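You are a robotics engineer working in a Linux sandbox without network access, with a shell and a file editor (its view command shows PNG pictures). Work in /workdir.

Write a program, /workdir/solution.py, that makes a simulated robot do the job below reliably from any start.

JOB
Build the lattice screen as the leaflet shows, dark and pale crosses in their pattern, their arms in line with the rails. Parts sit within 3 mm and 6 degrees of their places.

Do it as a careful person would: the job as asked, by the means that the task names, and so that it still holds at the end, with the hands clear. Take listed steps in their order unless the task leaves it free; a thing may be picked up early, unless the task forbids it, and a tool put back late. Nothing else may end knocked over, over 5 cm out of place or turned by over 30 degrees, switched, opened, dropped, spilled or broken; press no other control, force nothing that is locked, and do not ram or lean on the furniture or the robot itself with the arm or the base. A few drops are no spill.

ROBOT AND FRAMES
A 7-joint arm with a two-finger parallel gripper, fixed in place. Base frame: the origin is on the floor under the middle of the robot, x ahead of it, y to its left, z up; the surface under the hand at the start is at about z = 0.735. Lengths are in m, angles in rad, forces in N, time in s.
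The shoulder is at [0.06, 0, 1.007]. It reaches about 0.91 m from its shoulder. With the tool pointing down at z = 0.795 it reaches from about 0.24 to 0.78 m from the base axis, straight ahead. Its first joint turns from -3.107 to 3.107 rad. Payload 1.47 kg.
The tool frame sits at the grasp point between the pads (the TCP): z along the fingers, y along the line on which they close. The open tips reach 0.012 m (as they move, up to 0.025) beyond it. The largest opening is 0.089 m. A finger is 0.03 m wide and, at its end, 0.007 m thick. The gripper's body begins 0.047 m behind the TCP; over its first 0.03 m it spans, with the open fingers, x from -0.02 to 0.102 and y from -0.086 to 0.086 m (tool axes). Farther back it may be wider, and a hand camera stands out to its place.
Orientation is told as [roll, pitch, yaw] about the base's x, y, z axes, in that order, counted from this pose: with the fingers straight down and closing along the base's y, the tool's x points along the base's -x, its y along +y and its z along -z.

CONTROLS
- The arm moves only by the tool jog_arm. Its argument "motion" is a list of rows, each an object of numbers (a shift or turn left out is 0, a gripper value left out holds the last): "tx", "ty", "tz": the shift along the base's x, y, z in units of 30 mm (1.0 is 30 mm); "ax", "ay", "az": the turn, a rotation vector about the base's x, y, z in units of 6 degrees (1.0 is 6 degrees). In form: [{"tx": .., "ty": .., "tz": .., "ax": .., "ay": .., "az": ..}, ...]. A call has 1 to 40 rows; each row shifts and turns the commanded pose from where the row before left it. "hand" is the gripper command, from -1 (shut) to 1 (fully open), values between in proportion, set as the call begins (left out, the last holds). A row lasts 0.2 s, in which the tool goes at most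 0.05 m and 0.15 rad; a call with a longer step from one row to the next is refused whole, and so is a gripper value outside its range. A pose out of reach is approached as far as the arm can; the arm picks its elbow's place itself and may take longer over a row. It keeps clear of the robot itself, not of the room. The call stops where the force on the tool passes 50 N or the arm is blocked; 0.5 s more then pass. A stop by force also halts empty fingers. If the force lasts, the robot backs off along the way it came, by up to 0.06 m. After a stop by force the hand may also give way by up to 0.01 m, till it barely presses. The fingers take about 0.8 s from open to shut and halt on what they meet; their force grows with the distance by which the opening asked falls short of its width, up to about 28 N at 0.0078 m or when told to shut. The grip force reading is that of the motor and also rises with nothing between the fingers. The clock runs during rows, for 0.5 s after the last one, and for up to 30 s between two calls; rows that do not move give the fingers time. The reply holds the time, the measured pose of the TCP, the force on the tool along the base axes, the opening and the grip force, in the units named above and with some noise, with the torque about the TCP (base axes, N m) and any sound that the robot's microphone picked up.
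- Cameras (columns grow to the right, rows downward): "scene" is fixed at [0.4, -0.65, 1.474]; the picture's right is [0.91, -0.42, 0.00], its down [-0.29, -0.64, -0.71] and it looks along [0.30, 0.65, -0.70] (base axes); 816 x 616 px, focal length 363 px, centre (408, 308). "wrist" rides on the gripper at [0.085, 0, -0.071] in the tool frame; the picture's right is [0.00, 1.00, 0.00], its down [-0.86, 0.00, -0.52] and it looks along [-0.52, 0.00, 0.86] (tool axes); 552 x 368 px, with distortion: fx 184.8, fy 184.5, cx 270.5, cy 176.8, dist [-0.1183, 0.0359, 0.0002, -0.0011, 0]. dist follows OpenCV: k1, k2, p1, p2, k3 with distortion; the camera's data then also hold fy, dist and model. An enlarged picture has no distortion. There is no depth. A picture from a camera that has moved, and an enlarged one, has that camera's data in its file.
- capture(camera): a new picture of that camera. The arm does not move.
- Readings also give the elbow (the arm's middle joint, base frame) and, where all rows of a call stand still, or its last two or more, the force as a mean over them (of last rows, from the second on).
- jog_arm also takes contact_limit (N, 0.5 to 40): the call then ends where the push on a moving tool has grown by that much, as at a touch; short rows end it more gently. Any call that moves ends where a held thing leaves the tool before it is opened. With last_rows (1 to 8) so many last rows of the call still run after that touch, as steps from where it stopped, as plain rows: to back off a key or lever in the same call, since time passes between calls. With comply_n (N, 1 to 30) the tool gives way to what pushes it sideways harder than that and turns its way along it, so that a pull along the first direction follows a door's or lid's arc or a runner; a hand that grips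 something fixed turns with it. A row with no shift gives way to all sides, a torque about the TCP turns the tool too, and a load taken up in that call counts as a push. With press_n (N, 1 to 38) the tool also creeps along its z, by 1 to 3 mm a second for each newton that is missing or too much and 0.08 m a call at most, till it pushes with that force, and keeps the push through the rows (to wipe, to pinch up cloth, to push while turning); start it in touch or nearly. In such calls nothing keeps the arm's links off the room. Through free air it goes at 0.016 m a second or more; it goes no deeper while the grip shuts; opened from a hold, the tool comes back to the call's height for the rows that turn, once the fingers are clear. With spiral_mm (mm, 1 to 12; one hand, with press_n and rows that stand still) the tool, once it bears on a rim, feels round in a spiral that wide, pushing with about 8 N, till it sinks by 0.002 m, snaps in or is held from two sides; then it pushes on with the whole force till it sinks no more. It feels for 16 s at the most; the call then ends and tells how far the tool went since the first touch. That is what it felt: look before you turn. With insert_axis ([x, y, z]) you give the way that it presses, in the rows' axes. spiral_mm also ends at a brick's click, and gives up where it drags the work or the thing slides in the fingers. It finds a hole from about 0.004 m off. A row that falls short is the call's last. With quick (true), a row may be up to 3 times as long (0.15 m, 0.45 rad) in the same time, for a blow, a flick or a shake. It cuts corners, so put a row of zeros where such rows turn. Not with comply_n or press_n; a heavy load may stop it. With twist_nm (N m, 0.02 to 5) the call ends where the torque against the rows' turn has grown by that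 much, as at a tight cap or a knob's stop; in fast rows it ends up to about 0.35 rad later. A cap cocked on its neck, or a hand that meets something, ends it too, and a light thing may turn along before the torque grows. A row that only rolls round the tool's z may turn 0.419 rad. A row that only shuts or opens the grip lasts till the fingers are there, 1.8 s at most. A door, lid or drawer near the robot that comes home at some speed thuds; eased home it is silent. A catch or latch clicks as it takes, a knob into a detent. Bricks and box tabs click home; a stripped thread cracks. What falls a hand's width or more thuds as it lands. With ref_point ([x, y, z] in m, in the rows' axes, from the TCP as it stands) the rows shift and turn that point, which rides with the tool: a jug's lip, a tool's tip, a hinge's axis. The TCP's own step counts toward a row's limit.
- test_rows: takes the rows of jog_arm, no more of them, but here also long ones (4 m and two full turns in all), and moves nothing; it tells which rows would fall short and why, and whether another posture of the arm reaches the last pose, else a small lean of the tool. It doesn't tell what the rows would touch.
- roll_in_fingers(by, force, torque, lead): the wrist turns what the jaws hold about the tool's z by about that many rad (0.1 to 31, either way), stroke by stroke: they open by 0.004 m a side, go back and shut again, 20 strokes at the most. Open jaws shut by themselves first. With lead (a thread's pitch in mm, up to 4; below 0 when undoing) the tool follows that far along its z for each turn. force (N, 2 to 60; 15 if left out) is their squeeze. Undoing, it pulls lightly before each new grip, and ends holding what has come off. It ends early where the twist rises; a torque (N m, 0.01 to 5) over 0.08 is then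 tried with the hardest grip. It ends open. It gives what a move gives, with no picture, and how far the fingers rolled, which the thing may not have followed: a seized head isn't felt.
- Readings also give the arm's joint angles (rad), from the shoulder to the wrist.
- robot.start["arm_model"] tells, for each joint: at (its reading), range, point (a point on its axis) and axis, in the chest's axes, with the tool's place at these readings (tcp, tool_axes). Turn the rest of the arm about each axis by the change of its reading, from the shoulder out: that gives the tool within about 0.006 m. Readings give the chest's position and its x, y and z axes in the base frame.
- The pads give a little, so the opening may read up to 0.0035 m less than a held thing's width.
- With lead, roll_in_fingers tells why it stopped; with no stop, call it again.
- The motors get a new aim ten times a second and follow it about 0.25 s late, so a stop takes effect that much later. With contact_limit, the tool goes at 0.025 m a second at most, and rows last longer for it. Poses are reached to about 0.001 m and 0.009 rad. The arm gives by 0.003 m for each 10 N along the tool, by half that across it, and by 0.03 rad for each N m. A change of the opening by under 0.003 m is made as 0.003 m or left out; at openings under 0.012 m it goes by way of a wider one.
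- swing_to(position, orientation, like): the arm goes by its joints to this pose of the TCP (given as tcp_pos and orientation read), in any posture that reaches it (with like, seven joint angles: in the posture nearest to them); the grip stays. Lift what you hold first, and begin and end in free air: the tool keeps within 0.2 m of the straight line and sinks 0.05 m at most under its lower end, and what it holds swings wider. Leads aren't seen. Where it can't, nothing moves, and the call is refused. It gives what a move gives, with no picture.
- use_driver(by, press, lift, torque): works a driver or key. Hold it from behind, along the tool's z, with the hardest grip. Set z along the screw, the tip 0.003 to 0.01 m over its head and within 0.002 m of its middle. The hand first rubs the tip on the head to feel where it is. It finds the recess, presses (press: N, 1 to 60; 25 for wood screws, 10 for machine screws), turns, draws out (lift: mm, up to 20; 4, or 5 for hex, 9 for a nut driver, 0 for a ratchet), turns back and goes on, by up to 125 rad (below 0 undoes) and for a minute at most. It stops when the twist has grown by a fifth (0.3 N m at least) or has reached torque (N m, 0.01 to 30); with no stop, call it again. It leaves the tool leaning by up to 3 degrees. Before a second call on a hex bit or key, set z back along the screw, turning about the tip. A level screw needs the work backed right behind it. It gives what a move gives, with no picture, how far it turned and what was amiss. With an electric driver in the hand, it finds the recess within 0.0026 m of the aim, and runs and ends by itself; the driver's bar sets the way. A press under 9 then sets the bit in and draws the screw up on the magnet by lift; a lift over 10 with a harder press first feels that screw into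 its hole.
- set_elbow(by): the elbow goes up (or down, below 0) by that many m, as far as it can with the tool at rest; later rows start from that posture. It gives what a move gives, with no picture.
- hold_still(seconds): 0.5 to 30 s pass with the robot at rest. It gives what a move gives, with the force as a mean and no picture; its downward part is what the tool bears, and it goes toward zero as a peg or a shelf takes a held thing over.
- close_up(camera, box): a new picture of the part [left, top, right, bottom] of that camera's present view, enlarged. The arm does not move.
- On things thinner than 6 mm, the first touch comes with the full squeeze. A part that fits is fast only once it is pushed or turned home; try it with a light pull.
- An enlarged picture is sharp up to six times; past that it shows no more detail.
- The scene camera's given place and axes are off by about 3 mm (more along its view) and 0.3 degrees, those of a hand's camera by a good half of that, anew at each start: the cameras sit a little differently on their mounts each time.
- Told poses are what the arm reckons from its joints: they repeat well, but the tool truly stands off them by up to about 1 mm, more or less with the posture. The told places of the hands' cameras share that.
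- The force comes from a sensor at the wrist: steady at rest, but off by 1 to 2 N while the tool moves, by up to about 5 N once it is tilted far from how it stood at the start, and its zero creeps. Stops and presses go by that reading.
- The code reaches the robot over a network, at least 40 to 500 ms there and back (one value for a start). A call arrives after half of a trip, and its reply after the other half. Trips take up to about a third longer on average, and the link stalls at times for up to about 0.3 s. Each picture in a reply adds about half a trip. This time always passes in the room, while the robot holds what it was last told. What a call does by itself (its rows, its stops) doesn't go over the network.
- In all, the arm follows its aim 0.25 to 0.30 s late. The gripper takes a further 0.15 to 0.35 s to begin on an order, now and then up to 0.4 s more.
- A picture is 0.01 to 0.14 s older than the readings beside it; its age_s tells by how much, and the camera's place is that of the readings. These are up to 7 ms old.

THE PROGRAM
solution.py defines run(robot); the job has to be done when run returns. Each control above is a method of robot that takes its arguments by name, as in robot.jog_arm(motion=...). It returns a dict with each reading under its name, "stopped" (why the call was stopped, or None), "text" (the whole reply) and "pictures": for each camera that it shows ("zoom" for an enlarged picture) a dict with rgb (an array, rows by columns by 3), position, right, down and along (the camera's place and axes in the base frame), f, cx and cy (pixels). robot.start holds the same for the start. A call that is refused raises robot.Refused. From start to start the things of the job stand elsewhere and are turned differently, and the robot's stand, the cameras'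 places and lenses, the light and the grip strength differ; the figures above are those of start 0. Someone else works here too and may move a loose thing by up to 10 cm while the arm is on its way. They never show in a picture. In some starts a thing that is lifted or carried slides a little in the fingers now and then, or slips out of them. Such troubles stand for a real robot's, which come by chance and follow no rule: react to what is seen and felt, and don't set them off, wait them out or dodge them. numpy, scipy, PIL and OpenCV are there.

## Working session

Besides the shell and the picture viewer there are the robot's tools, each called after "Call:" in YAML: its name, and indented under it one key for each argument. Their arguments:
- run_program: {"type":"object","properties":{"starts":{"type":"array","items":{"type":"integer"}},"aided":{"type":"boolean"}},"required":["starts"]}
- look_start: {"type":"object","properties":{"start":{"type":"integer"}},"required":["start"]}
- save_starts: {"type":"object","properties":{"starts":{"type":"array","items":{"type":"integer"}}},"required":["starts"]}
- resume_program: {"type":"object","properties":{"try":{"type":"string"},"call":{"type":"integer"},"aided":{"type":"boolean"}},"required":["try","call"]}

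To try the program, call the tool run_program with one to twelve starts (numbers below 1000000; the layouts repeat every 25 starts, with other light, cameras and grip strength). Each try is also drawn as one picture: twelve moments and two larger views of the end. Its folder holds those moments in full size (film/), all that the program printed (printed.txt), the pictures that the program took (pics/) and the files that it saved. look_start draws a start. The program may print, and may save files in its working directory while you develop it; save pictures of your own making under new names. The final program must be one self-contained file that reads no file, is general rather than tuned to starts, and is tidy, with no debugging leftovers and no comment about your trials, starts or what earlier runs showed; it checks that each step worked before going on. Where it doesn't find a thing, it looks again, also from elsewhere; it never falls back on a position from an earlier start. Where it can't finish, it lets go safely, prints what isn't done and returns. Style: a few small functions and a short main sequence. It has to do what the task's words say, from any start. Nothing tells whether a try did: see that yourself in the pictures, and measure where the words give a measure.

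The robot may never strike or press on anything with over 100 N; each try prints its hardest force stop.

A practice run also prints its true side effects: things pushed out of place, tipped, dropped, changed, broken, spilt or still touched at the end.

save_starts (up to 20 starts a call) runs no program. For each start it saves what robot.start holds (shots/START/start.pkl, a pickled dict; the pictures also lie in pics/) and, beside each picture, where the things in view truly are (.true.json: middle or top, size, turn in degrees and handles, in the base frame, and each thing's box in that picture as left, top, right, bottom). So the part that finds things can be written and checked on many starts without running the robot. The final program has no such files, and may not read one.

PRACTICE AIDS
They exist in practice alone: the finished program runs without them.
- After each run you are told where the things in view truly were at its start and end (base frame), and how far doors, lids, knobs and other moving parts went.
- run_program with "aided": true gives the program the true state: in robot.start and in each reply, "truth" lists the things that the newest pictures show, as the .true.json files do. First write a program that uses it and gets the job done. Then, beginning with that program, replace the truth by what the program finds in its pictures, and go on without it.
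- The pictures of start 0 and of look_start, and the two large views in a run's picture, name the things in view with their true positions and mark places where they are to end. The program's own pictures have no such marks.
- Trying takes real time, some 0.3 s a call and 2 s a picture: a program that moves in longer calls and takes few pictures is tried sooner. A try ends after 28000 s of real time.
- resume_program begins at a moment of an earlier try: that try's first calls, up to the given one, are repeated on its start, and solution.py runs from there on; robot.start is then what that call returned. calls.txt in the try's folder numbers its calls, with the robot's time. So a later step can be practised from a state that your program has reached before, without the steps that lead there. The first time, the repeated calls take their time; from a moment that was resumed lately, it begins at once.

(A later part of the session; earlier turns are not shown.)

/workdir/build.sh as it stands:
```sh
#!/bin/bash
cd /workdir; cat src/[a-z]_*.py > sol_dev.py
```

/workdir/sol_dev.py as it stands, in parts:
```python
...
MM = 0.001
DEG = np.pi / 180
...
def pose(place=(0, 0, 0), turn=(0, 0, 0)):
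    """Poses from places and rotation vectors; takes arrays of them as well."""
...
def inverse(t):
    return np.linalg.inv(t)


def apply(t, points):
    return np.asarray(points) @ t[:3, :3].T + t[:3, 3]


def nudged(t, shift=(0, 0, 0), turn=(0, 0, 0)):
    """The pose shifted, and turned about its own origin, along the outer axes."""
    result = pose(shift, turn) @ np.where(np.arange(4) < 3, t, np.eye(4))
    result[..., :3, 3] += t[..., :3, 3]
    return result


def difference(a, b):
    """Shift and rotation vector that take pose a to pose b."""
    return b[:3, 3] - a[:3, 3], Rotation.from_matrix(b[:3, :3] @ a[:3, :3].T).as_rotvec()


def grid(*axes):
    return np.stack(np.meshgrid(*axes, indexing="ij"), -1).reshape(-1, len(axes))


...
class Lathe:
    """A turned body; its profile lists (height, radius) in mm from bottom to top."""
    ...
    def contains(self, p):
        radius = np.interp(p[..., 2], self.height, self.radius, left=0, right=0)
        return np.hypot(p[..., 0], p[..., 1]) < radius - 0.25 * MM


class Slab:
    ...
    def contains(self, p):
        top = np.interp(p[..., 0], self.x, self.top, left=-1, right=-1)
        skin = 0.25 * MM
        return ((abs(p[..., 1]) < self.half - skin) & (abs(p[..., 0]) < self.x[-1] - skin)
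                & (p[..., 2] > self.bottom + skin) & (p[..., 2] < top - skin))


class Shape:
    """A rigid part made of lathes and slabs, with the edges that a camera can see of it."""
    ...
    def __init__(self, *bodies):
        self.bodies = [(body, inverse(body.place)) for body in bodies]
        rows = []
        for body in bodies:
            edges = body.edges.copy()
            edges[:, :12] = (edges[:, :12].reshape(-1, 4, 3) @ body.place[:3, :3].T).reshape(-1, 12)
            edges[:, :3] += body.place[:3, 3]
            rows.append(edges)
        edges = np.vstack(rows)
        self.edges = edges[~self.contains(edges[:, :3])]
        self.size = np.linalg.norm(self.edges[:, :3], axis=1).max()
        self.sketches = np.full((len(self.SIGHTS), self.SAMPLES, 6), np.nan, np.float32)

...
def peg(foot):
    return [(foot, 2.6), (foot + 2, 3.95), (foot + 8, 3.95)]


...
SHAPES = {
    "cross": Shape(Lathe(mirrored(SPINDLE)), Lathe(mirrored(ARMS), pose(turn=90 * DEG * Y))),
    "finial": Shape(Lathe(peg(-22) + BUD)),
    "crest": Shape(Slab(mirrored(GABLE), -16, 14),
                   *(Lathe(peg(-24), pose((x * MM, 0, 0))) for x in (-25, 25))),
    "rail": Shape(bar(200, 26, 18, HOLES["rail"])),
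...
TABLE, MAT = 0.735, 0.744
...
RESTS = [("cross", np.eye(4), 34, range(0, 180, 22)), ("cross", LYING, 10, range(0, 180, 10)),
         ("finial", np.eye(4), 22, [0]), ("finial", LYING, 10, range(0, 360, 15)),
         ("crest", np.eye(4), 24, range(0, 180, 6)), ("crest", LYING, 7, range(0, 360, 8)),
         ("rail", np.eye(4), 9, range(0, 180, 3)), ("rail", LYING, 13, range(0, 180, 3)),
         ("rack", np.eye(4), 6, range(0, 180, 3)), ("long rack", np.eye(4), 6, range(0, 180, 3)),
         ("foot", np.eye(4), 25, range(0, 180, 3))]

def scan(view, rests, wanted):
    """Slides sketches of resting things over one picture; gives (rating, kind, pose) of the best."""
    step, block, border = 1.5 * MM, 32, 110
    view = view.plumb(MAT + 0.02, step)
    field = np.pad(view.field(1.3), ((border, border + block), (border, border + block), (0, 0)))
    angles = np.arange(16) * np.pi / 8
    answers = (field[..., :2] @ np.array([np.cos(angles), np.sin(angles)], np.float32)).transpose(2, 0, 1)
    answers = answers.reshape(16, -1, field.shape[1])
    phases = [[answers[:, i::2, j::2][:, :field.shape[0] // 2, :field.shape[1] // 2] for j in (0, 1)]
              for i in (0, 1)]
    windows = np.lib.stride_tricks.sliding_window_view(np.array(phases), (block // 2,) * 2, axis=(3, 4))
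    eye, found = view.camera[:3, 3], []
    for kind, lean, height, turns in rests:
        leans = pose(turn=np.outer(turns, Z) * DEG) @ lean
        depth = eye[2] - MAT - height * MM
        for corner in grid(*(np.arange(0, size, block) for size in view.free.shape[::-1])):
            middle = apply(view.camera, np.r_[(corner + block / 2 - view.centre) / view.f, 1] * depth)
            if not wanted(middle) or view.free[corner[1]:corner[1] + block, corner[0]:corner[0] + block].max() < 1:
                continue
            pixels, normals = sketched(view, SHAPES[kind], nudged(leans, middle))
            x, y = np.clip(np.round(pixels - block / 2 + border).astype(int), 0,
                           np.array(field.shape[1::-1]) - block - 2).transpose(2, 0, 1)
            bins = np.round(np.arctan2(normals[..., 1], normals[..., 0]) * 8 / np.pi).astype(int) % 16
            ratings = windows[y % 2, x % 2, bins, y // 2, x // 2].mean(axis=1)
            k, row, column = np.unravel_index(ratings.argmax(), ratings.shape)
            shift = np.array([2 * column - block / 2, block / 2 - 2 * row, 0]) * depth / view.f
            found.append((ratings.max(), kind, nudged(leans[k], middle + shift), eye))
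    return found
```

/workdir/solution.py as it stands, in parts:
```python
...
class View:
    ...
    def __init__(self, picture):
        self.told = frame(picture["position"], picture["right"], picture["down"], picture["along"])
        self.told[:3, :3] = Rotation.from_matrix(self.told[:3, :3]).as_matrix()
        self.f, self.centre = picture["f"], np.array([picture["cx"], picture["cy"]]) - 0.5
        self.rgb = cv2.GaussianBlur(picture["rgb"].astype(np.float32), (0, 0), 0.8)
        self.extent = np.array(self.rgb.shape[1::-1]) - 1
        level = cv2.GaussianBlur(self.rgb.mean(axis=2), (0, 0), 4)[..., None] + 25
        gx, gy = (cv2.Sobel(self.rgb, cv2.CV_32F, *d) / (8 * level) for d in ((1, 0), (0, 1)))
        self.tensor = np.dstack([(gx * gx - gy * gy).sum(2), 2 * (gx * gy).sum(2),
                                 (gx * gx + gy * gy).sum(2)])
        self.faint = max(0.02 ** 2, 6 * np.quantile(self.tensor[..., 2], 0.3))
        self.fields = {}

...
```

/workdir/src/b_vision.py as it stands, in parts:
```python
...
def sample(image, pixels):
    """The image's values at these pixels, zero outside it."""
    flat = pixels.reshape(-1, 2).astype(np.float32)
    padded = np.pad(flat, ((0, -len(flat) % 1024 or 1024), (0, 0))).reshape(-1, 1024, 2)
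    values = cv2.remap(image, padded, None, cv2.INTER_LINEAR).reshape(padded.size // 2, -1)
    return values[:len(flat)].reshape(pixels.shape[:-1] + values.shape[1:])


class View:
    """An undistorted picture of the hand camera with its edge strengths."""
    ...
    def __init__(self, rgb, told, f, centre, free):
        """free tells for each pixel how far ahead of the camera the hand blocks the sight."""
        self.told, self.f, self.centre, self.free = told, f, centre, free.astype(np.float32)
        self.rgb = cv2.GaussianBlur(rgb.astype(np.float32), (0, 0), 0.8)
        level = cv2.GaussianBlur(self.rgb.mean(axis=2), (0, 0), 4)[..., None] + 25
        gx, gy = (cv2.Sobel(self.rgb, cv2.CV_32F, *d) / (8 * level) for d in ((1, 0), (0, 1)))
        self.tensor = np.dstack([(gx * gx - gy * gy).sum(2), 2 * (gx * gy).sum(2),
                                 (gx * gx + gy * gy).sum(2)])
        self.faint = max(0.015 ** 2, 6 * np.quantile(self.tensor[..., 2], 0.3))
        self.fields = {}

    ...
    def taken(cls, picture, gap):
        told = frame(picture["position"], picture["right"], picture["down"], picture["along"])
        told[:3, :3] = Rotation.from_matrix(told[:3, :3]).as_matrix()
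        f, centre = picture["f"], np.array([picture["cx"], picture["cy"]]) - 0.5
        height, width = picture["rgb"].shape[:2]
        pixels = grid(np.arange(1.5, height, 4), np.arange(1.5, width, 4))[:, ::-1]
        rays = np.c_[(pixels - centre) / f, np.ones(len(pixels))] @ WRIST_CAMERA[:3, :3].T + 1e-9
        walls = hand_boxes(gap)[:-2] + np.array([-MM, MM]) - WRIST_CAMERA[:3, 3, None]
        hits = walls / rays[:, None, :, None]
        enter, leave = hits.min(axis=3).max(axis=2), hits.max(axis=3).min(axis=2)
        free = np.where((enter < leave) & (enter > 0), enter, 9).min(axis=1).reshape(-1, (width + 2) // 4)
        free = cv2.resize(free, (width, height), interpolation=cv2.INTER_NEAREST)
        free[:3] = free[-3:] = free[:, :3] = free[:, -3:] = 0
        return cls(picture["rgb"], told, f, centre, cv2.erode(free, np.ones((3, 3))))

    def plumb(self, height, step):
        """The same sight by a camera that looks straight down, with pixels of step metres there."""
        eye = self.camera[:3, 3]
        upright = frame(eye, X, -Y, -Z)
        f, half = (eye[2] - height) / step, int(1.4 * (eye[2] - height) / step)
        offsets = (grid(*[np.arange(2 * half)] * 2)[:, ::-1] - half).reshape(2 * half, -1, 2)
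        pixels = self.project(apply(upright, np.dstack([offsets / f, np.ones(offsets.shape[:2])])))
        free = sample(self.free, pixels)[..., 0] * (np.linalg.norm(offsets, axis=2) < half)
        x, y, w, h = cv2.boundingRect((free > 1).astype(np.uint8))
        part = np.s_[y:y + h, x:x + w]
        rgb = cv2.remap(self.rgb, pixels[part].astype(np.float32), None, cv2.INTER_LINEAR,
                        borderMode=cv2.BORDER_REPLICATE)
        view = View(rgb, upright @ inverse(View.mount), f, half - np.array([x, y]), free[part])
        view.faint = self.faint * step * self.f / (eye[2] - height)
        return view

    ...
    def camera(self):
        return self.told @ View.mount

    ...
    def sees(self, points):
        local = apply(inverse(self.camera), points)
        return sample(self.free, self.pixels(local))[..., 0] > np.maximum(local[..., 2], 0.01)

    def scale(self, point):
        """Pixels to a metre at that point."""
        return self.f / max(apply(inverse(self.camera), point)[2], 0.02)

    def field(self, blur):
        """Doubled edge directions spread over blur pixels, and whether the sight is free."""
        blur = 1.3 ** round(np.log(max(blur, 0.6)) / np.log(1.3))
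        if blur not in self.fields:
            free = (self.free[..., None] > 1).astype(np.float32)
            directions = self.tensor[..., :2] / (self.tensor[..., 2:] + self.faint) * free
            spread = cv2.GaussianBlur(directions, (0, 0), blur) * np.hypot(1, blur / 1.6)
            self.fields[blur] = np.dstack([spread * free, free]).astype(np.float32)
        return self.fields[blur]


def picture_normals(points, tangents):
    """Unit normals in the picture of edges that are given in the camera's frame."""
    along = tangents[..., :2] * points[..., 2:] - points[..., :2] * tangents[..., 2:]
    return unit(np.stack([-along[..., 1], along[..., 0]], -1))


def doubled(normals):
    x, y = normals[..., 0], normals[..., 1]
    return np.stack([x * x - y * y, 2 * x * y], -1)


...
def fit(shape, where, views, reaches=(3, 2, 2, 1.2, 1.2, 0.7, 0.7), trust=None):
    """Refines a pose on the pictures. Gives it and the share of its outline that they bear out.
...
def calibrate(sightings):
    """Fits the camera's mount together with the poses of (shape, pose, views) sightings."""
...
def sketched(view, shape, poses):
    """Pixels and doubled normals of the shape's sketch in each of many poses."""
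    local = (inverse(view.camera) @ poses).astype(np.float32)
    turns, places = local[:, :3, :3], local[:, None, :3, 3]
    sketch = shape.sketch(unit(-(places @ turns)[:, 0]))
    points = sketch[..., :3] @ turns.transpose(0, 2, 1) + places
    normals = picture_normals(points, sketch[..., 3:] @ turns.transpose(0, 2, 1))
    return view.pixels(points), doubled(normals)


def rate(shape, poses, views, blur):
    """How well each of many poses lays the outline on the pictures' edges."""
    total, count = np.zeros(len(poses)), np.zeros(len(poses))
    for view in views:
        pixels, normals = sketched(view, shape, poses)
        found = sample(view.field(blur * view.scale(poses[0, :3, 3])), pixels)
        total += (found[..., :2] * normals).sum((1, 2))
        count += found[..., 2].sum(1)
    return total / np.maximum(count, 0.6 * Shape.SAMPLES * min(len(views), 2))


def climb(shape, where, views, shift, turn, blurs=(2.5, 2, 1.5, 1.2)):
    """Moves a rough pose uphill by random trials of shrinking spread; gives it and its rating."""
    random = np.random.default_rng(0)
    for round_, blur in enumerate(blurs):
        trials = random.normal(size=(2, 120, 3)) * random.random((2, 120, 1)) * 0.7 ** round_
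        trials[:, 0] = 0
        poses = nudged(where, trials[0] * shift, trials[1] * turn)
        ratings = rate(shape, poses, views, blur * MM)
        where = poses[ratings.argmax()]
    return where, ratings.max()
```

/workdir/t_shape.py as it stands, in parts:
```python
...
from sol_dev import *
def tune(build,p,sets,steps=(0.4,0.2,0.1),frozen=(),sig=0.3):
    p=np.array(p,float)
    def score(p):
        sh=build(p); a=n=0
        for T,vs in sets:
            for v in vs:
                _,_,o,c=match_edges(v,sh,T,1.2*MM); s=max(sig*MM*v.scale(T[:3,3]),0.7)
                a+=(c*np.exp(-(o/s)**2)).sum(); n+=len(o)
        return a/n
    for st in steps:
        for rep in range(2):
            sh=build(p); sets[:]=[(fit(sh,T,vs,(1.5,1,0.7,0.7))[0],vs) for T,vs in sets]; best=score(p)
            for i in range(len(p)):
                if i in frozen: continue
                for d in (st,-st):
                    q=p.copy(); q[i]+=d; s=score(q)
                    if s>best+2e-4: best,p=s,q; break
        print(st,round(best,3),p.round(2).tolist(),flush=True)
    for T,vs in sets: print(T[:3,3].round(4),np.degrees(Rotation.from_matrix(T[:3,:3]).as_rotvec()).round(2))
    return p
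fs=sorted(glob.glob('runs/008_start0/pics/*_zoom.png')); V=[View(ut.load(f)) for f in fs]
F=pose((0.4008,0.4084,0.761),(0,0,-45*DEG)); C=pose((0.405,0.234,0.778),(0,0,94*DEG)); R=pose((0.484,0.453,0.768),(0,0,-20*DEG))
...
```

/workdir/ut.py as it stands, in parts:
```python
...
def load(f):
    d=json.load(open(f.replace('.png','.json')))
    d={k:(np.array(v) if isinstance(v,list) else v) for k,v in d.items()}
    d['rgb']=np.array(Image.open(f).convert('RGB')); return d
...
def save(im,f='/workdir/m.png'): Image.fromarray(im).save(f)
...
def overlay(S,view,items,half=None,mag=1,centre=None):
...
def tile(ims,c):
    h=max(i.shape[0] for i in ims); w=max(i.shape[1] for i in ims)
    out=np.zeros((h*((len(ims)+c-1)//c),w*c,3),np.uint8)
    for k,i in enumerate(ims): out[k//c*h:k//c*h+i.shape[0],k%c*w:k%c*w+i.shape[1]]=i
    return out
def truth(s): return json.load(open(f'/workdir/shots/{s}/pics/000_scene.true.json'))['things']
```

```bash
cd /workdir; python3 - <<'E'
s=open('src/b_vision.py').read()
a=s.index("    def field(self"); b=s.index("def picture_normals")
s=s[:a]+'''    def answers(self, slack):
        """For each of eight directions, how clearly such an edge lies within slack pixels."""
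        slack = int(np.clip(round(slack), 0, 12))
        if slack not in self.spreads:
            energy = self.tensor[..., 2]
            crest = energy > P['crest'] * cv2.dilate(energy, np.ones((3, 3)))
            clear = energy / (energy + self.faint*P['faint']) * crest * (self.free > 1)
            angles = np.arange(8) * np.pi / 4
            aligned = self.tensor[..., :2] @ np.float32([np.cos(angles), np.sin(angles)]) / (energy[..., None] + 1e-12)
            edges = np.maximum(aligned - P['cut'], 0) / (1 - P['cut']) * clear[..., None]
            disc = cv2.getStructuringElement(cv2.MORPH_ELLIPSE, (2 * slack + 1,) * 2)
            near = cv2.GaussianBlur(cv2.dilate(edges, disc), (0, 0), P['s0'] + slack * P['s1'])
            near -= P['clutter'] * cv2.blur(near, (P['w'] + 4 * slack,) * 2)
            self.spreads[slack] = (100 * near * (self.free[..., None] > 1)).astype(np.int8).transpose(2, 0, 1)
        return self.spreads[slack]


P=dict(crest=0.5,faint=1,cut=0.5,s0=0.5,s1=0.4,clutter=0.7,w=11,step=1.0,slack=1)
'''+s[b:]
s=s.replace("self.fields = {}","self.spreads = {}")
s=s.replace('''    return view.pixels(points), doubled(normals)
''','''    directions = np.round(np.arctan2(normals[..., 1], normals[..., 0]) * 8 / np.pi).astype(int) % 8
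    return np.round(view.pixels(points)).astype(int), directions
''').replace("Pixels and doubled normals of","Pixels and edge directions of")
s=s.replace('''        pixels, normals = sketched(view, shape, poses)
        found = sample(view.field(blur * view.scale(poses[0, :3, 3])), pixels)
        total += (found[..., :2] * normals).sum((1, 2))
        count += found[..., 2].sum(1)
''','''        pixels, directions = sketched(view, shape, poses)
        x, y = np.clip(pixels, 0, np.array(view.free.shape[::-1]) - 1).transpose(2, 0, 1)
        total += view.answers(slack * view.scale(poses[0, :3, 3]))[directions, y, x].sum(1) / 100
        count += (view.free[y, x] > 1).sum(1)
''').replace("def rate(shape, poses, views, blur)","def rate(shape, poses, views, slack)")
s=s.replace("blurs=(2.5, 2, 1.5, 1.2)","slacks=(2, 2, 1, 1)").replace("for round_, blur in enumerate(blurs)","for round_, slack in enumerate(slacks)").replace("views, blur * MM)","views, slack * MM)")
s=s.replace('''        self.rgb = cv2.GaussianBlur(rgb.astype(np.float32), (0, 0), 0.8)
        level''','''        self.rgb = rgb.astype(np.float32)
        level''').replace('''return cls(picture["rgb"], told''','''rgb = cv2.GaussianBlur(picture["rgb"].astype(np.float32), (0, 0), 0.8)
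        return cls(rgb, told''')
s=s.replace("view.faint = self.faint * step * self.f / (eye[2] - height)","view.faint = self.faint * (self.f / f) ** 2")
open('src/b_vision.py','w').write(s)
s=open('src/d_find.py').read()
a=s.index("def scan(")
s=s[:a]+'''def scan(view, rests, wanted):
    """Slides sketches of resting things over one picture; gives (rating, kind, pose) of the best."""
    block, border = 48, 160
    view = view.plumb(MAT + 0.02, P['step']*MM)
    answers = np.pad(view.answers(P['slack']), ((0, 0), (border, border + block), (border, border + block)))
    height, width = np.array(answers.shape[1:]) // 2
    phases = answers[:, :2 * height, :2 * width].reshape(8, height, 2, width, 2).transpose(2, 4, 0, 1, 3)
    windows = np.lib.stride_tricks.sliding_window_view(phases.copy(), (block // 2,) * 2, axis=(3, 4))
    eye, found = view.camera[:3, 3], []
    corners = [(x, y) for x, y in grid(*(np.arange(0, size, block) for size in view.free.shape[::-1]))
               if view.free[y:y + block, x:x + block].max() > 1]
    for kind, lean, lift, turns in rests:
        leans = pose(turn=np.outer(turns, Z) * DEG) @ lean
        depth = eye[2] - MAT - lift * MM
        for corner in corners:
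            middle = apply(view.camera, np.r_[(np.add(corner, block / 2) - view.centre) / view.f, 1] * depth)
            if not wanted(middle):
                continue
            pixels, directions = sketched(view, SHAPES[kind], nudged(leans, middle))
            x, y = np.clip(pixels - block // 2 + border, 0,
                           (2 * width - block - 1, 2 * height - block - 1)).transpose(2, 0, 1)
            ratings = windows[y % 2, x % 2, directions, y // 2, x // 2].sum(axis=1, dtype=np.int16)
            k, row, column = np.unravel_index(ratings.argmax(), ratings.shape)
            shift = np.array([2 * column - block / 2, block / 2 - 2 * row, 0]) * depth / view.f
            found.append((ratings.max() / 100 / Shape.SAMPLES, kind, nudged(leans[k], middle + shift), eye))
    return found
'''
open('src/d_find.py','w').write(s)
E
./build.sh; cat > t_scan.py <<'E'
import sol_dev as S, ut, glob, numpy as np, sys, time
from sol_dev import *
data={}
for s in (0,3,5,8):
    fs=sorted(glob.glob(f'runs/005_start{s}/pics/*_zoom.png'))[1:29]
    data[s]=[View.taken(ut.load(f),0.0887) for f in fs]
base=dict(S.P)
for ch in eval(sys.argv[1]):
  S.P.update(base); S.P.update(ch); ranks=[]; t=time.time()
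  for s,V in data.items():
    b=ut.W(s,0,0,0); tr=[T for T in ut.truth(s) if 'cross' in T['name']]
    def wanted(p):
        u,v=(p-b)@ut.U,(p-b)@ut.V
        return -0.24<v<0.3 and not(abs(u)<0.22 and v>0.15)
    allf=[]
    for v in V: allf+=scan(v,RESTS[:2],wanted)
    false=np.array([f[0] for f in allf if all(np.linalg.norm(f[2][:2,3]-T['centre'][:2])>0.035 for T in tr)])
    for T in tr:
        c=max([f[0] for f in allf if np.linalg.norm(f[2][:2,3]-T['centre'][:2])<0.013]+[0])
        ranks.append((int((false>c).sum()),s,T['name'][0],T['tilt'],round(float(c),2)))
  ranks.sort(reverse=True); print(ch,round(time.time()-t),np.median([r[0] for r in ranks]),np.mean([np.log1p(r[0]) for r in ranks]).round(2),ranks[:5],flush=True)
E
export OMP_NUM_THREADS=1 OPENBLAS_NUM_THREADS=1; (python3 t_scan.py "[{},dict(clutter=1),dict(clutter=0.3),dict(cut=0.2),dict(cut=0.7),dict(crest=0),dict(crest=0.7)]" > a.txt &); python3 t_scan.py "[dict(slack=0),dict(slack=2),dict(faint=0.4),dict(faint=2.5),dict(s0=0.9),dict(w=21),dict(w=5)]"; sleep 5; cat a.txt
```

```text
{'slack': 0} 23 0.0 0.88 [(75, 8, 'd', 90, 0.15), (57, 3, 'd', 0, 0.14), (39, 8, 'p', 0, 0.15), (27, 5, 'd', 0, 0.15), (10, 5, 'd', 90, 0.17)]
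{'slack': 2} 22 0.0 0.02 [(2, 3, 'd', 0, 0.31), (0, 8, 'p', 75, 0.37), (0, 8, 'p', 0, 0.5), (0, 8, 'p', 0, 0.41), (0, 8, 'p', 0, 0.4)]
{'faint': 0.4} 21 0.0 0.07 [(3, 5, 'd', 90, 0.25), (3, 3, 'd', 0, 0.24), (1, 0, 'd', 0, 0.26), (0, 8, 'p', 75, 0.28), (0, 8, 'p', 0, 0.41)]
{'faint': 2.5} 20 0.0 0.01 [(1, 3, 'd', 0, 0.23), (0, 8, 'p', 75, 0.28), (0, 8, 'p', 0, 0.41), (0, 8, 'p', 0, 0.31), (0, 8, 'p', 0, 0.3)]
{'s0': 0.9} 21 0.0 0.03 [(3, 3, 'd', 0, 0.2), (0, 8, 'p', 75, 0.24), (0, 8, 'p', 0, 0.35), (0, 8, 'p', 0, 0.27), (0, 8, 'p', 0, 0.26)]
{'w': 21} 21 0.0 0.1 [(3, 3, 'd', 0, 0.26), (2, 5, 'd', 90, 0.26), (2, 0, 'd', 0, 0.26), (1, 3, 'd', 0, 0.29), (1, 3, 'd', 0, 0.29)]
{'w': 5} 22 0.0 0.01 [(1, 0, 'd', 0, 0.21), (0, 8, 'p', 75, 0.24), (0, 8, 'p', 0, 0.35), (0, 8, 'p', 0, 0.28), (0, 8, 'p', 0, 0.26)]
{} 24 0.0 0.04 [(3, 3, 'd', 0, 0.23), (1, 0, 'd', 0, 0.24), (0, 8, 'p', 75, 0.28), (0, 8, 'p', 0, 0.41), (0, 8, 'p', 0, 0.32)]
{'clutter': 1} 22 0.0 0.01 [(1, 3, 'd', 0, 0.18), (0, 8, 'p', 75, 0.22), (0, 8, 'p', 0, 0.35), (0, 8, 'p', 0, 0.26), (0, 8, 'p', 0, 0.24)]
{'clutter': 0.3} 22 0.0 0.08 [(3, 3, 'd', 0, 0.32), (2, 3, 'd', 0, 0.34), (1, 3, 'p', 0, 0.35), (1, 0, 'd', 0, 0.33), (0, 8, 'p', 75, 0.36)]
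{'cut': 0.2} 20 0.0 0.04 [(3, 3, 'd', 0, 0.24), (1, 0, 'd', 0, 0.27), (0, 8, 'p', 75, 0.31), (0, 8, 'p', 0, 0.42), (0, 8, 'p', 0, 0.35)]
{'cut': 0.7} 20 0.0 0.03 [(1, 3, 'd', 0, 0.22), (1, 3, 'd', 0, 0.21), (0, 8, 'p', 75, 0.26), (0, 8, 'p', 0, 0.39), (0, 8, 'p', 0, 0.29)]
{'crest': 0} 20 0.0 0.02 [(2, 3, 'd', 0, 0.27), (0, 8, 'p', 75, 0.32), (0, 8, 'p', 0, 0.47), (0, 8, 'p', 0, 0.36), (0, 8, 'p', 0, 0.35)]
{'crest': 0.7} 21 0.0 0.08 [(5, 3, 'd', 0, 0.19), (1, 3, 'd', 0, 0.21), (1, 0, 'd', 0, 0.22), (1, 0, 'd', 0, 0.22), (0, 8, 'p', 75, 0.24)]
```

```bash
cd /workdir; python3 - <<'E'
s=open('src/b_vision.py').read()
a=s.index("            energy = self.tensor[..., 2]"); b=s.index("def picture_normals")
s=s[:a]+'''            energy, free = self.tensor[..., 2:] + 1e-12, self.free[..., None] > 1
            angles = np.arange(8) * np.pi / 4
            aligned = self.tensor[..., :2] @ np.float32([np.cos(angles), np.sin(angles)]) / energy
            edges = np.maximum(2 * aligned - 1, 0) * energy / (energy + 1.5 * self.faint) * free
            disc = cv2.getStructuringElement(cv2.MORPH_ELLIPSE, (2 * slack + 1,) * 2)
            near = cv2.GaussianBlur(cv2.dilate(edges.astype(np.float32), disc), (0, 0), 0.5 + 0.4 * slack)
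            near -= 0.9 * cv2.blur(near, (9 + 4 * slack,) * 2)
            self.spreads[slack] = (100 * near * free).astype(np.int8).transpose(2, 0, 1)
        return self.spreads[slack]


'''+s[b:]
open('src/b_vision.py','w').write(s)
s=open('src/d_find.py').read()
s=s.replace("P['step']*MM","MM").replace("P['slack']","2")
s+='''

@dataclass(eq=False)
class Thing:
    kind: str
    pose: np.ndarray
    support: float = 1.0
    tone: float = 0.0

    @property
    def shape(self):
        return SHAPES[self.kind]

    @property
    def place(self):
        return self.pose[:3, 3]

    def overlaps(self, other):
        if np.linalg.norm(self.place - other.place) > self.shape.size + other.shape.size:
            return False
        inside = other.shape.contains(apply(inverse(other.pose) @ self.pose, self.shape.filling))
        return inside.sum() > 0.12 * min(len(self.shape.filling), len(other.shape.filling))


def best_views(views, kind, where, count=5):
    """The views that show most of the thing, and largest."""
    points = apply(where, SHAPES[kind].filling[::7])
    shares = [view.sees(points).mean() for view in views]
    order = np.argsort([-share * view.scale(where[:3, 3]) for share, view in zip(shares, views)])
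    return [views[i] for i in order if shares[i] > 0.5][:count]


def confirm(kind, where, eye, views):
    """Follows up a guess from one picture in all those that show the place."""
    shape, views = SHAPES[kind], best_views(views, kind, where)
    if not views:
        return Thing(kind, where, 0)
    sight = (where[:3, 3] - eye) / (where[2, 3] - eye[2])
    poses = nudged(where, np.outer(np.arange(-12, 36, 2) * MM, sight))
    where = poses[rate(shape, poses, views, 2 * MM).argmax()]
    where, _ = climb(shape, where, views, 3 * MM, 7 * MM / shape.size)
    return Thing(kind, *fit(shape, where, views, (2, 1.5, 1.5, 1, 1)))


def search(views, rests, wanted, tries):
    """The likeliest things in these pictures, best first; tries tells how many of each kind."""
    guesses = sorted((guess for view in views for guess in scan(view, rests, wanted)), key=lambda g: -g[0])
    tried, found = [], []
    for rating, kind, where, eye in guesses:
        alike = [other for name, other in tried if name == kind]
        if len(alike) >= tries[kind] or any(
                np.linalg.norm(other[:2, 3] - where[:2, 3]) < 12 * MM and abs(other[:3, 2] @ where[:3, 2]) > 0.9
                and abs(other[:3, 0] @ where[:3, 0]) > 0.9 for other in alike):
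            continue
        tried.append((kind, where))
        found.append(confirm(kind, where, eye, views))
        found[-1].rating = rating
    return sorted(found, key=lambda thing: -thing.support)
'''
open('src/d_find.py','w').write(s)
s=open('src/a_geometry.py').read()
s=s.replace('''        self.sketches =''','''        points = grid(*(np.arange(low + MM, high, 3 * MM) for low, high in
                        zip(self.edges[:, :3].min(axis=0), self.edges[:, :3].max(axis=0))))
        self.filling = points[self.contains(points)]
        self.sketches =''')
open('src/a_geometry.py','w').write(s)
E
./build.sh; cat > t_find.py <<'E'
import sol_dev as S, ut, glob, numpy as np, sys, time, pickle
from sol_dev import *
for s in eval(sys.argv[1]):
    fs=sorted(glob.glob(f'runs/005_start{s}/pics/*_zoom.png'))[:29]
    V=[View.taken(ut.load(f),0.0887) for f in fs]; View.mount=np.eye(4)
    b=ut.W(s,0,0,0); tr=ut.truth(s); t=time.time()
    F=pose(ut.W(s,-0.005,0.001,0.769),(0,0,-45*DEG)); vs=best_views(V,'foot',F,12)
    F,=calibrate([(SHAPES['foot'],F,vs)])
    def wanted(p):
        u,v=(p-b)@ut.U,(p-b)@ut.V
        return -0.24<v<0.3 and not(abs(u)<0.2 and v>0.16)
    found=search(V,[RESTS[i] for i in (0,1,2,3,4,6,8,9)],wanted,{'cross':50,'finial':25,'crest':12,'rail':25,'rack':15,'long rack':6})
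    kept=[Thing('foot',F)]
    for f in found:
        if not any(f.overlaps(k) for k in kept): kept.append(f)
    print('start',s,round(time.time()-t),'s')
    for kind in SHAPES:
        o=[]
        for k in [k for k in kept if k.kind==kind and kind!='foot'][:{'cross':15,'finial':4,'crest':3,'rail':5,'rack':5}.get(kind,2)]:
            d=[np.linalg.norm(k.place-T['centre']) for T in tr if T['name'].endswith(kind)]
            o.append(f"{k.support:.2f}"+(f"({min(d)*1000:.0f})" if d and min(d)<0.02 else f"[{(k.place-b)@ut.U:.2f},{(k.place-b)@ut.V:.2f},{k.place[2]:.3f},{np.degrees(np.arccos(k.pose[2,2])):.0f}]" if kind in('cross','finial','crest','rail') else ''))
        if o: print(' ',kind,*o)
    print('  missed',[(T['name'],T['centre'],T['tilt']) for T in tr if not any(np.linalg.norm(k.place-T['centre'])<0.01 for k in kept)],flush=True)
    pickle.dump(([(k.kind,k.pose,k.support) for k in kept],View.mount),open(f'found{s}.pkl','wb'))
E
export OMP_NUM_THREADS=1 OPENBLAS_NUM_THREADS=1; (python3 t_find.py 0,1,2 > a.txt 2>&1 &); python3 t_find.py 3,4,5; sleep 8; cat a.txt
```

```text
start 3 27 s
  cross 0.54(1) 0.50(2) 0.49(2) 0.49(2) 0.48(2) 0.48(2) 0.48(1) 0.48(2) 0.47(2) 0.43(2) 0.43(2) 0.41(2) 0.16[-0.17,0.15,0.761,17] 0.12[-0.33,-0.13,0.796,1] 0.12[-0.16,-0.15,0.803,3]
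  finial 0.64[-0.05,0.07,0.767,0] 0.58[0.33,0.03,0.767,0] 0.16[0.32,0.21,0.746,91] 0.15[0.09,-0.17,0.773,17]
  crest 0.76(2) 0.36[-0.26,-0.09,0.803,10] 0.34[-0.20,-0.09,0.771,12]
  rail 0.88(2) 0.86(2) 0.81(2) 0.37[0.22,-0.09,0.776,2]
  rack 0.91 0.85 0.84 0.79
  long rack 0.81 0.47
  missed []
start 4 32 s
  cross 0.53(2) 0.49(3) 0.49(2) 0.48(3) 0.48(2) 0.48(3) 0.47(2) 0.47(3) 0.45(3) 0.44(2) 0.42(3) 0.41(3) 0.18[-0.02,0.17,0.770,2] 0.16[-0.15,0.16,0.778,4] 0.12[0.39,-0.02,0.769,6]
  finial 0.64[-0.08,0.09,0.763,0] 0.61[0.15,-0.00,0.764,0] 0.18[0.13,-0.21,0.758,9] 0.17[-0.32,-0.21,0.745,86]
  crest 0.73(3) 0.34[-0.20,-0.15,0.768,15] 0.28(16)
  rail 0.91(3) 0.90(4) 0.76(2) 0.33[0.18,-0.08,0.735,5] 0.30[0.22,-0.09,0.765,3]
  rack 0.90 0.85 0.74 0.74
  long rack 0.84
  missed []
start 5 31 s
  cross 0.56(1) 0.47(2) 0.47(1) 0.46(1) 0.45(0) 0.45(2) 0.45(2) 0.44(1) 0.43(1) 0.41(1) 0.41(1) 0.39(1) 0.16[-0.45,-0.17,0.777,15] 0.15[-0.44,-0.17,0.767,16] 0.14[0.42,-0.11,0.785,1]
  finial 0.59[0.32,-0.12,0.766,1] 0.55[-0.04,0.12,0.767,1] 0.18[-0.42,-0.19,0.791,8]
  crest 0.75(1) 0.35[-0.26,-0.09,0.801,12] 0.32[0.28,-0.09,0.769,11]
  rail 0.88(1) 0.83(2) 0.82(1)
  rack 0.85 0.82 0.76 0.75 0.41
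  long rack 0.89 0.46
  missed []
start 0 28 s
  cross 0.58(1) 0.54(1) 0.51(1) 0.51(1) 0.48(1) 0.47(1) 0.47(1) 0.46(1) 0.45(1) 0.45(1) 0.45(1) 0.36(1) 0.17[-0.02,0.17,0.772,3] 0.12[0.18,-0.17,0.773,2] 0.12[0.36,0.15,0.761,90]
  finial 0.67[0.35,-0.20,0.764,0] 0.58[0.11,0.08,0.764,0] 0.17[0.07,-0.19,0.748,84]
  crest 0.79(1) 0.34[0.34,0.01,0.776,6] 0.34[-0.30,-0.09,0.771,11]
  rail 0.91(1) 0.90(1) 0.83(2) 0.35[0.23,-0.09,0.765,2]
  rack 0.89 0.83 0.81 0.80
  long rack 0.90
  missed []
start 1 31 s
  cross 0.47(3) 0.46(2) 0.45(2) 0.43(2) 0.43(2) 0.43(2) 0.42(3) 0.42(3) 0.40(3) 0.39(2) 0.39(3) 0.35(2) 0.18[-0.31,-0.17,0.777,3] 0.16[-0.15,0.17,0.776,2] 0.15(17)
  finial 0.49[0.26,0.17,0.767,4] 0.42[0.36,-0.04,0.769,17] 0.20[-0.29,-0.03,0.750,2] 0.17[-0.08,-0.20,0.766,11]
  crest 0.71(1) 0.33[-0.27,-0.14,0.799,9] 0.31[-0.29,-0.09,0.771,12]
  rail 0.88(2) 0.87(3) 0.77(2) 0.46[0.23,-0.09,0.767,20] 0.20[-0.05,0.02,0.740,10]
  rack 0.82 0.81 0.77 0.72
  long rack 0.88
  missed []
start 2 32 s
  cross 0.57(5) 0.53(4) 0.50(4) 0.49(4) 0.47(4) 0.45(4) 0.45(5) 0.43(5) 0.43(4) 0.43(4) 0.42(4) 0.42(5) 0.17[-0.02,0.17,0.768,3] 0.17[-0.04,0.17,0.771,3] 0.16[-0.42,-0.15,0.772,1]
  finial 0.61[0.29,-0.20,0.761,0] 0.57[0.23,0.17,0.761,1] 0.23[0.35,-0.04,0.752,15] 0.09[0.00,-0.23,0.745,88]
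  crest 0.80(5) 0.35[0.37,0.03,0.767,6] 0.32[-0.28,-0.09,0.802,6]
  rail 0.90(5) 0.87(5) 0.87(5)
  rack 0.92 0.89 0.87 0.81
  long rack 0.90
  missed []
```

```bash
cd /workdir; export OMP_NUM_THREADS=1 OPENBLAS_NUM_THREADS=1; (python3 t_find.py 7,8,9,10,11 > a.txt 2>&1 &); cat > t_fin.py <<'E'
import sol_dev as S, ut, glob, numpy as np, pickle
from sol_dev import *
src=open('t_shape.py').read(); exec(src[src.index('def tune'):src.index('fs=sorted')])
V=[View.taken(ut.load(f),0.0887) for f in sorted(glob.glob('runs/008_start0/pics/*_zoom.png'))]
F=pose((0.4008,0.4084,0.769),(0,0,-45*DEG)); C=pose((0.405,0.234,0.778),(0,0,94*DEG))
F,C=calibrate([(SHAPES['rail'],F,V[:10]),(SHAPES['cross'],C,V[10:17])]); print(F[:3,3],Rotation.from_matrix(F[:3,:3]).as_rotvec()/DEG,C[:3,3],difference(np.eye(4),View.mount))
V+=[View.taken(ut.load(f'runs/006_start0/pics/{i}_zoom.png'),0.0887) for i in ('009','019')]
things,_=pickle.load(open('found0.pkl','rb'))
T=[p for k,p,s in things if k=='finial'][1]; vs=best_views(V,'finial',T,7); print([round(v.scale(T[:3,3])) for v in vs])
T,s=fit(SHAPES['finial'],T,vs); print(T[:3,3],s)
def b(p): return Shape(Lathe(peg(-22)+[(-13.999,p[0]),(p[1],p[0]),(p[2],p[3]),(p[4],p[5]),(p[6],p[7]),(p[8],p[9]),(p[10],p[11]),(22,p[12])]))
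sets=[(T,vs)]
p=tune(b,[9,-11.5,-7.5,4.5,-2,8.5,4,10,10,8,16,4.7,1.5],sets,(0.8,0.4,0.2),sig=0.4)
ut.save(ut.tile([ut.overlay(S,v,[(b(p),sets[0][0])],0.03,500) for v in vs[:3]],3))
for k,p,s in things:
    if 'rack' in k and s>0.7:
        vs=best_views(V,k,p)
        if vs: p,s=fit(SHAPES[k],p,vs); print(k,len(vs),round(s,2),(p[:3,3]-F[:3,3])@ut.U,(p[:3,3]-F[:3,3])@ut.V,p[2,3])
E
rm -f m.png; python3 t_fin.py; sleep 100; cat a.txt
```

```text
[0.40052458 0.40820547 0.76870217] [ -0.53590987   0.25045283 -45.00856871] [0.40502106 0.23420399 0.77783394] (array([-0.00117088,  0.00037766, -0.00078153]), array([-0.00099228, -0.0010912 , -0.00085638]))
[5110, 4349, 2868, 2771, 2361, 1832, 1616]
[0.53567687 0.37780761 0.76586501] 0.6499963036081213
0.8 0.689 [9.0, -11.5, -7.5, 4.5, -1.2, 9.3, 5.6, 10.0, 9.2, 8.0, 15.2, 4.7, 1.5]
0.4 0.693 [9.0, -11.5, -7.5, 4.5, -1.2, 9.3, 5.6, 10.0, 9.2, 8.0, 15.2, 4.7, 1.5]
0.2 0.7 [9.0, -11.3, -7.5, 4.5, -1.2, 9.3, 5.8, 10.0, 9.2, 8.0, 15.4, 4.7, 1.5]
[0.5357 0.3778 0.766 ] [ 0.12 -0.21  9.35]
long rack 3 0.8 0.2550614574973932 0.07499637410972286 0.7498477193651871
rack 5 0.75 0.24008557345198292 -0.08493398530217712 0.7497447664454717
rack 5 0.77 0.24008261510617868 -0.14994913453057843 0.7496845867648817
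rack 2 0.57 -0.2402484980028479 -0.15021675633526424 0.7497196987963582
rack 2 0.63 -0.2400114212494895 -0.08514965235809702 0.7497184076575751
start 7 35 s
  cross 0.49(2) 0.48(2) 0.45(2) 0.45(2) 0.43(2) 0.43(2) 0.42(2) 0.41(2) 0.40(2) 0.39(2) 0.37(3) 0.36(2) 0.15[0.26,-0.05,0.799,2] 0.12[0.21,-0.05,0.788,5] 0.12[0.21,-0.07,0.810,9]
  finial 0.59[0.19,-0.04,0.768,2] 0.55[-0.06,0.10,0.768,1] 0.17[0.11,-0.10,0.774,4]
  crest 0.74(2) 0.35[0.37,0.00,0.773,5] 0.33[-0.27,-0.14,0.800,8]
  rail 0.89(2) 0.86(2) 0.86(2)
  rack 0.87 0.84 0.82 0.81
  long rack 0.88 0.42
  missed []
start 8 33 s
  cross 0.31(11) 0.30(4) 0.29(13) 0.28(7) 0.27(7) 0.26(7) 0.26(7) 0.21(10) 0.17[-0.40,-0.13,0.786,7] 0.15[0.00,0.16,0.785,6] 0.13[0.31,-0.13,0.780,7] 0.12[0.30,-0.12,0.786,1] 0.12[-0.44,-0.11,0.767,10] 0.12(20) 0.12[0.12,-0.14,0.806,1]
  finial 0.37[0.44,0.14,0.748,93] 0.33[-0.11,0.10,0.773,3] 0.31[0.06,-0.15,0.794,3] 0.25[-0.18,-0.05,0.792,7]
  crest 0.72(8) 0.35[0.20,-0.09,0.796,23] 0.33[0.28,-0.11,0.774,2]
  rail 0.76(6) 0.64(7) 0.57(6) 0.52[0.26,-0.15,0.744,3]
  rack 0.72 0.72 0.70 0.67 0.49
  long rack 0.76
  missed [('dark turned cross', [0.121, 0.616, 0.778], 0), ('pale turned cross', [0.499, 0.177, 0.778], 0), ('dark turned cross', [0.22, 0.37, 0.778], 0), ('pale turned cross', [0.387, 0.149, 0.778], 0), ('dark turned cross', [-0.116, 0.741, 0.745], 90), ('pale turned cross', [0.435, 0.219, 0.758], 75), ('dark turned cross', [0.076, 0.644, 0.778], 0)]
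start 9 33 s
  cross 0.53(1) 0.52(1) 0.51(1) 0.49(1) 0.49(1) 0.49(1) 0.49(1) 0.48(1) 0.46(1) 0.43(2) 0.43(1) 0.42(1) 0.17[0.23,-0.14,0.781,8] 0.16[-0.02,0.17,0.772,3] 0.16(15)
  finial 0.62[0.38,-0.16,0.767,0] 0.55[0.25,0.10,0.766,0] 0.27[0.23,-0.13,0.776,11] 0.11[0.12,-0.09,0.786,87]
  crest 0.76(1) 0.34[-0.19,-0.15,0.773,15] 0.34[-0.26,-0.09,0.792,15]
  rail 0.87(1) 0.85(1) 0.56[0.36,0.19,0.757,7]
  rack 0.88 0.83 0.82 0.74
  long rack 0.87
  missed [('lattice rail', [0.818, 0.272, 0.753], 8)]
```

View /workdir/m.png

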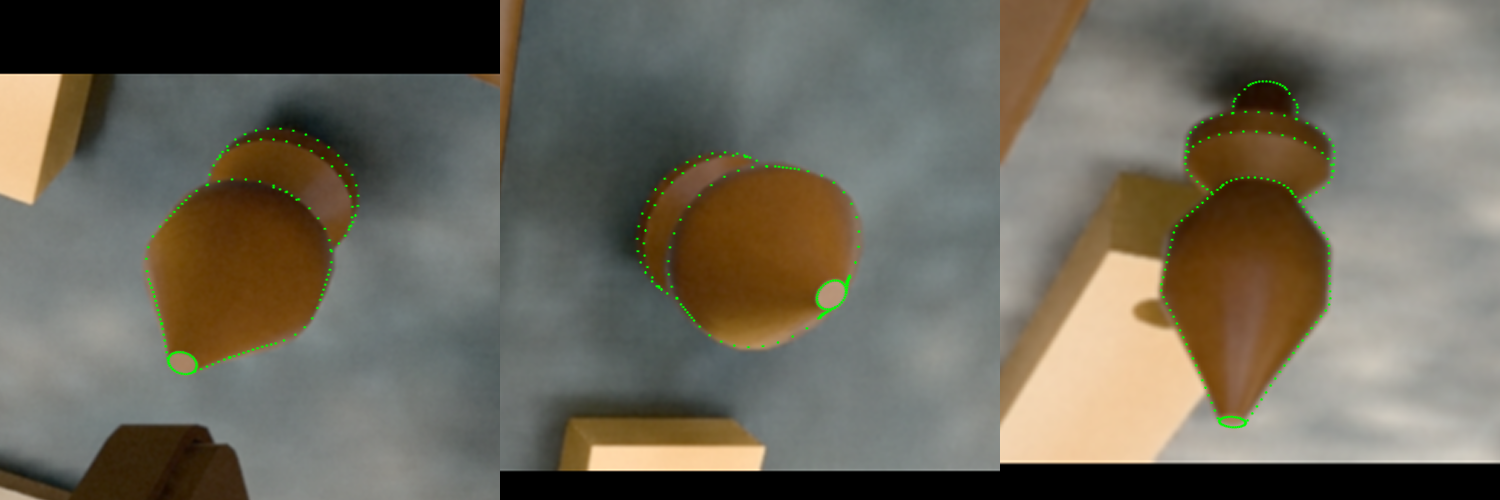

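```bash
cd /workdir; tail -16 a.txt; python3 - <<'E'
import pickle,numpy as np,ut
from sol_dev import *
for s in (0,1,2,3,4,5,7,8,9,10,11):
    th,m=pickle.load(open(f'found{s}.pkl','rb')); F=th[0][1]
    print(s,(np.concatenate(difference(np.eye(4),m))*1000).round(1),((F[:3,3]-ut.W(s,0,0,0))@np.array([ut.U,ut.V,Z]).T).round(4),(Rotation.from_matrix(F[:3,:3]).as_rotvec()/DEG).round(1),[((p[:3,3]-F[:3,3])@np.array([ut.U,ut.V]).T).round(3).tolist() for k,p,q in th if k=='long rack' and q>0.7])
E
```

```text
start 8 33 s
  cross 0.31(11) 0.30(4) 0.29(13) 0.28(7) 0.27(7) 0.26(7) 0.26(7) 0.21(10) 0.17[-0.40,-0.13,0.786,7] 0.15[0.00,0.16,0.785,6] 0.13[0.31,-0.13,0.780,7] 0.12[0.30,-0.12,0.786,1] 0.12[-0.44,-0.11,0.767,10] 0.12(20) 0.12[0.12,-0.14,0.806,1]
  finial 0.37[0.44,0.14,0.748,93] 0.33[-0.11,0.10,0.773,3] 0.31[0.06,-0.15,0.794,3] 0.25[-0.18,-0.05,0.792,7]
  crest 0.72(8) 0.35[0.20,-0.09,0.796,23] 0.33[0.28,-0.11,0.774,2]
  rail 0.76(6) 0.64(7) 0.57(6) 0.52[0.26,-0.15,0.744,3]
  rack 0.72 0.72 0.70 0.67 0.49
  long rack 0.76
  missed [('dark turned cross', [0.121, 0.616, 0.778], 0), ('pale turned cross', [0.499, 0.177, 0.778], 0), ('dark turned cross', [0.22, 0.37, 0.778], 0), ('pale turned cross', [0.387, 0.149, 0.778], 0), ('dark turned cross', [-0.116, 0.741, 0.745], 90), ('pale turned cross', [0.435, 0.219, 0.758], 75), ('dark turned cross', [0.076, 0.644, 0.778], 0)]
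start 9 33 s
  cross 0.53(1) 0.52(1) 0.51(1) 0.49(1) 0.49(1) 0.49(1) 0.49(1) 0.48(1) 0.46(1) 0.43(2) 0.43(1) 0.42(1) 0.17[0.23,-0.14,0.781,8] 0.16[-0.02,0.17,0.772,3] 0.16(15)
  finial 0.62[0.38,-0.16,0.767,0] 0.55[0.25,0.10,0.766,0] 0.27[0.23,-0.13,0.776,11] 0.11[0.12,-0.09,0.786,87]
  crest 0.76(1) 0.34[-0.19,-0.15,0.773,15] 0.34[-0.26,-0.09,0.792,15]
  rail 0.87(1) 0.85(1) 0.56[0.36,0.19,0.757,7]
  rack 0.88 0.83 0.82 0.74
  long rack 0.87
  missed [('lattice rail', [0.818, 0.272, 0.753], 8)]
0 [-1.1  0.   0.  -0.4 -1.3 -0.4] [-0.0052  0.001   0.7675] [ -0.6   0.4 -45. ] [[0.255, 0.075]]
1 [-0.6 -0.6 -0.3 -1.3  2.2 -4.2] [-0.0053  0.0009  0.7705] [ -0.6   0.3 -45. ] [[0.255, 0.075]]
2 [ 0.2 -2.3 -1.3  1.3  0.5  1.2] [-4.400e-03  7.000e-04  7.637e-01] [ -0.5   0.2 -45. ] [[0.255, 0.075]]
3 [-0.7 -0.1 -0.  -0.3  1.2 -2. ] [-6.000e-03  7.000e-04  7.696e-01] [ -0.6   0.4 -44.9] [[0.255, 0.075]]
4 [ 0.6 -1.1 -0.7  0.3  1.5  1.4] [-0.0053  0.001   0.766 ] [ -0.5   0.3 -45. ] [[0.255, 0.075]]
5 [-1.3  0.3  0.2  0.3 -2.  -1.2] [-5.100e-03  4.000e-04  7.695e-01] [ -0.6   0.4 -45. ] [[0.255, 0.075]]
7 [-0.  -0.8 -0.4  0.4 -0.1  1.3] [-0.0048  0.0014  0.7703] [ -0.5   0.4 -45. ] [[0.255, 0.075]]
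8 [-0.8  0.3  0.2 -0.2 -0.3  0.1] [-0.0029  0.0011  0.7715] [ -0.4   0.4 -44.8] [[0.272, 0.073]]
9 [-1.1  0.6  0.4 -0.4 -1.7  0.8] [-0.0048  0.0009  0.7694] [ -0.6   0.3 -45. ] [[0.255, 0.075]]Traceback (most recent call last):
  File "<stdin>", line 4, in <module>
FileNotFoundError: [Errno 2] No such file or directory: 'found10.pkl'
```

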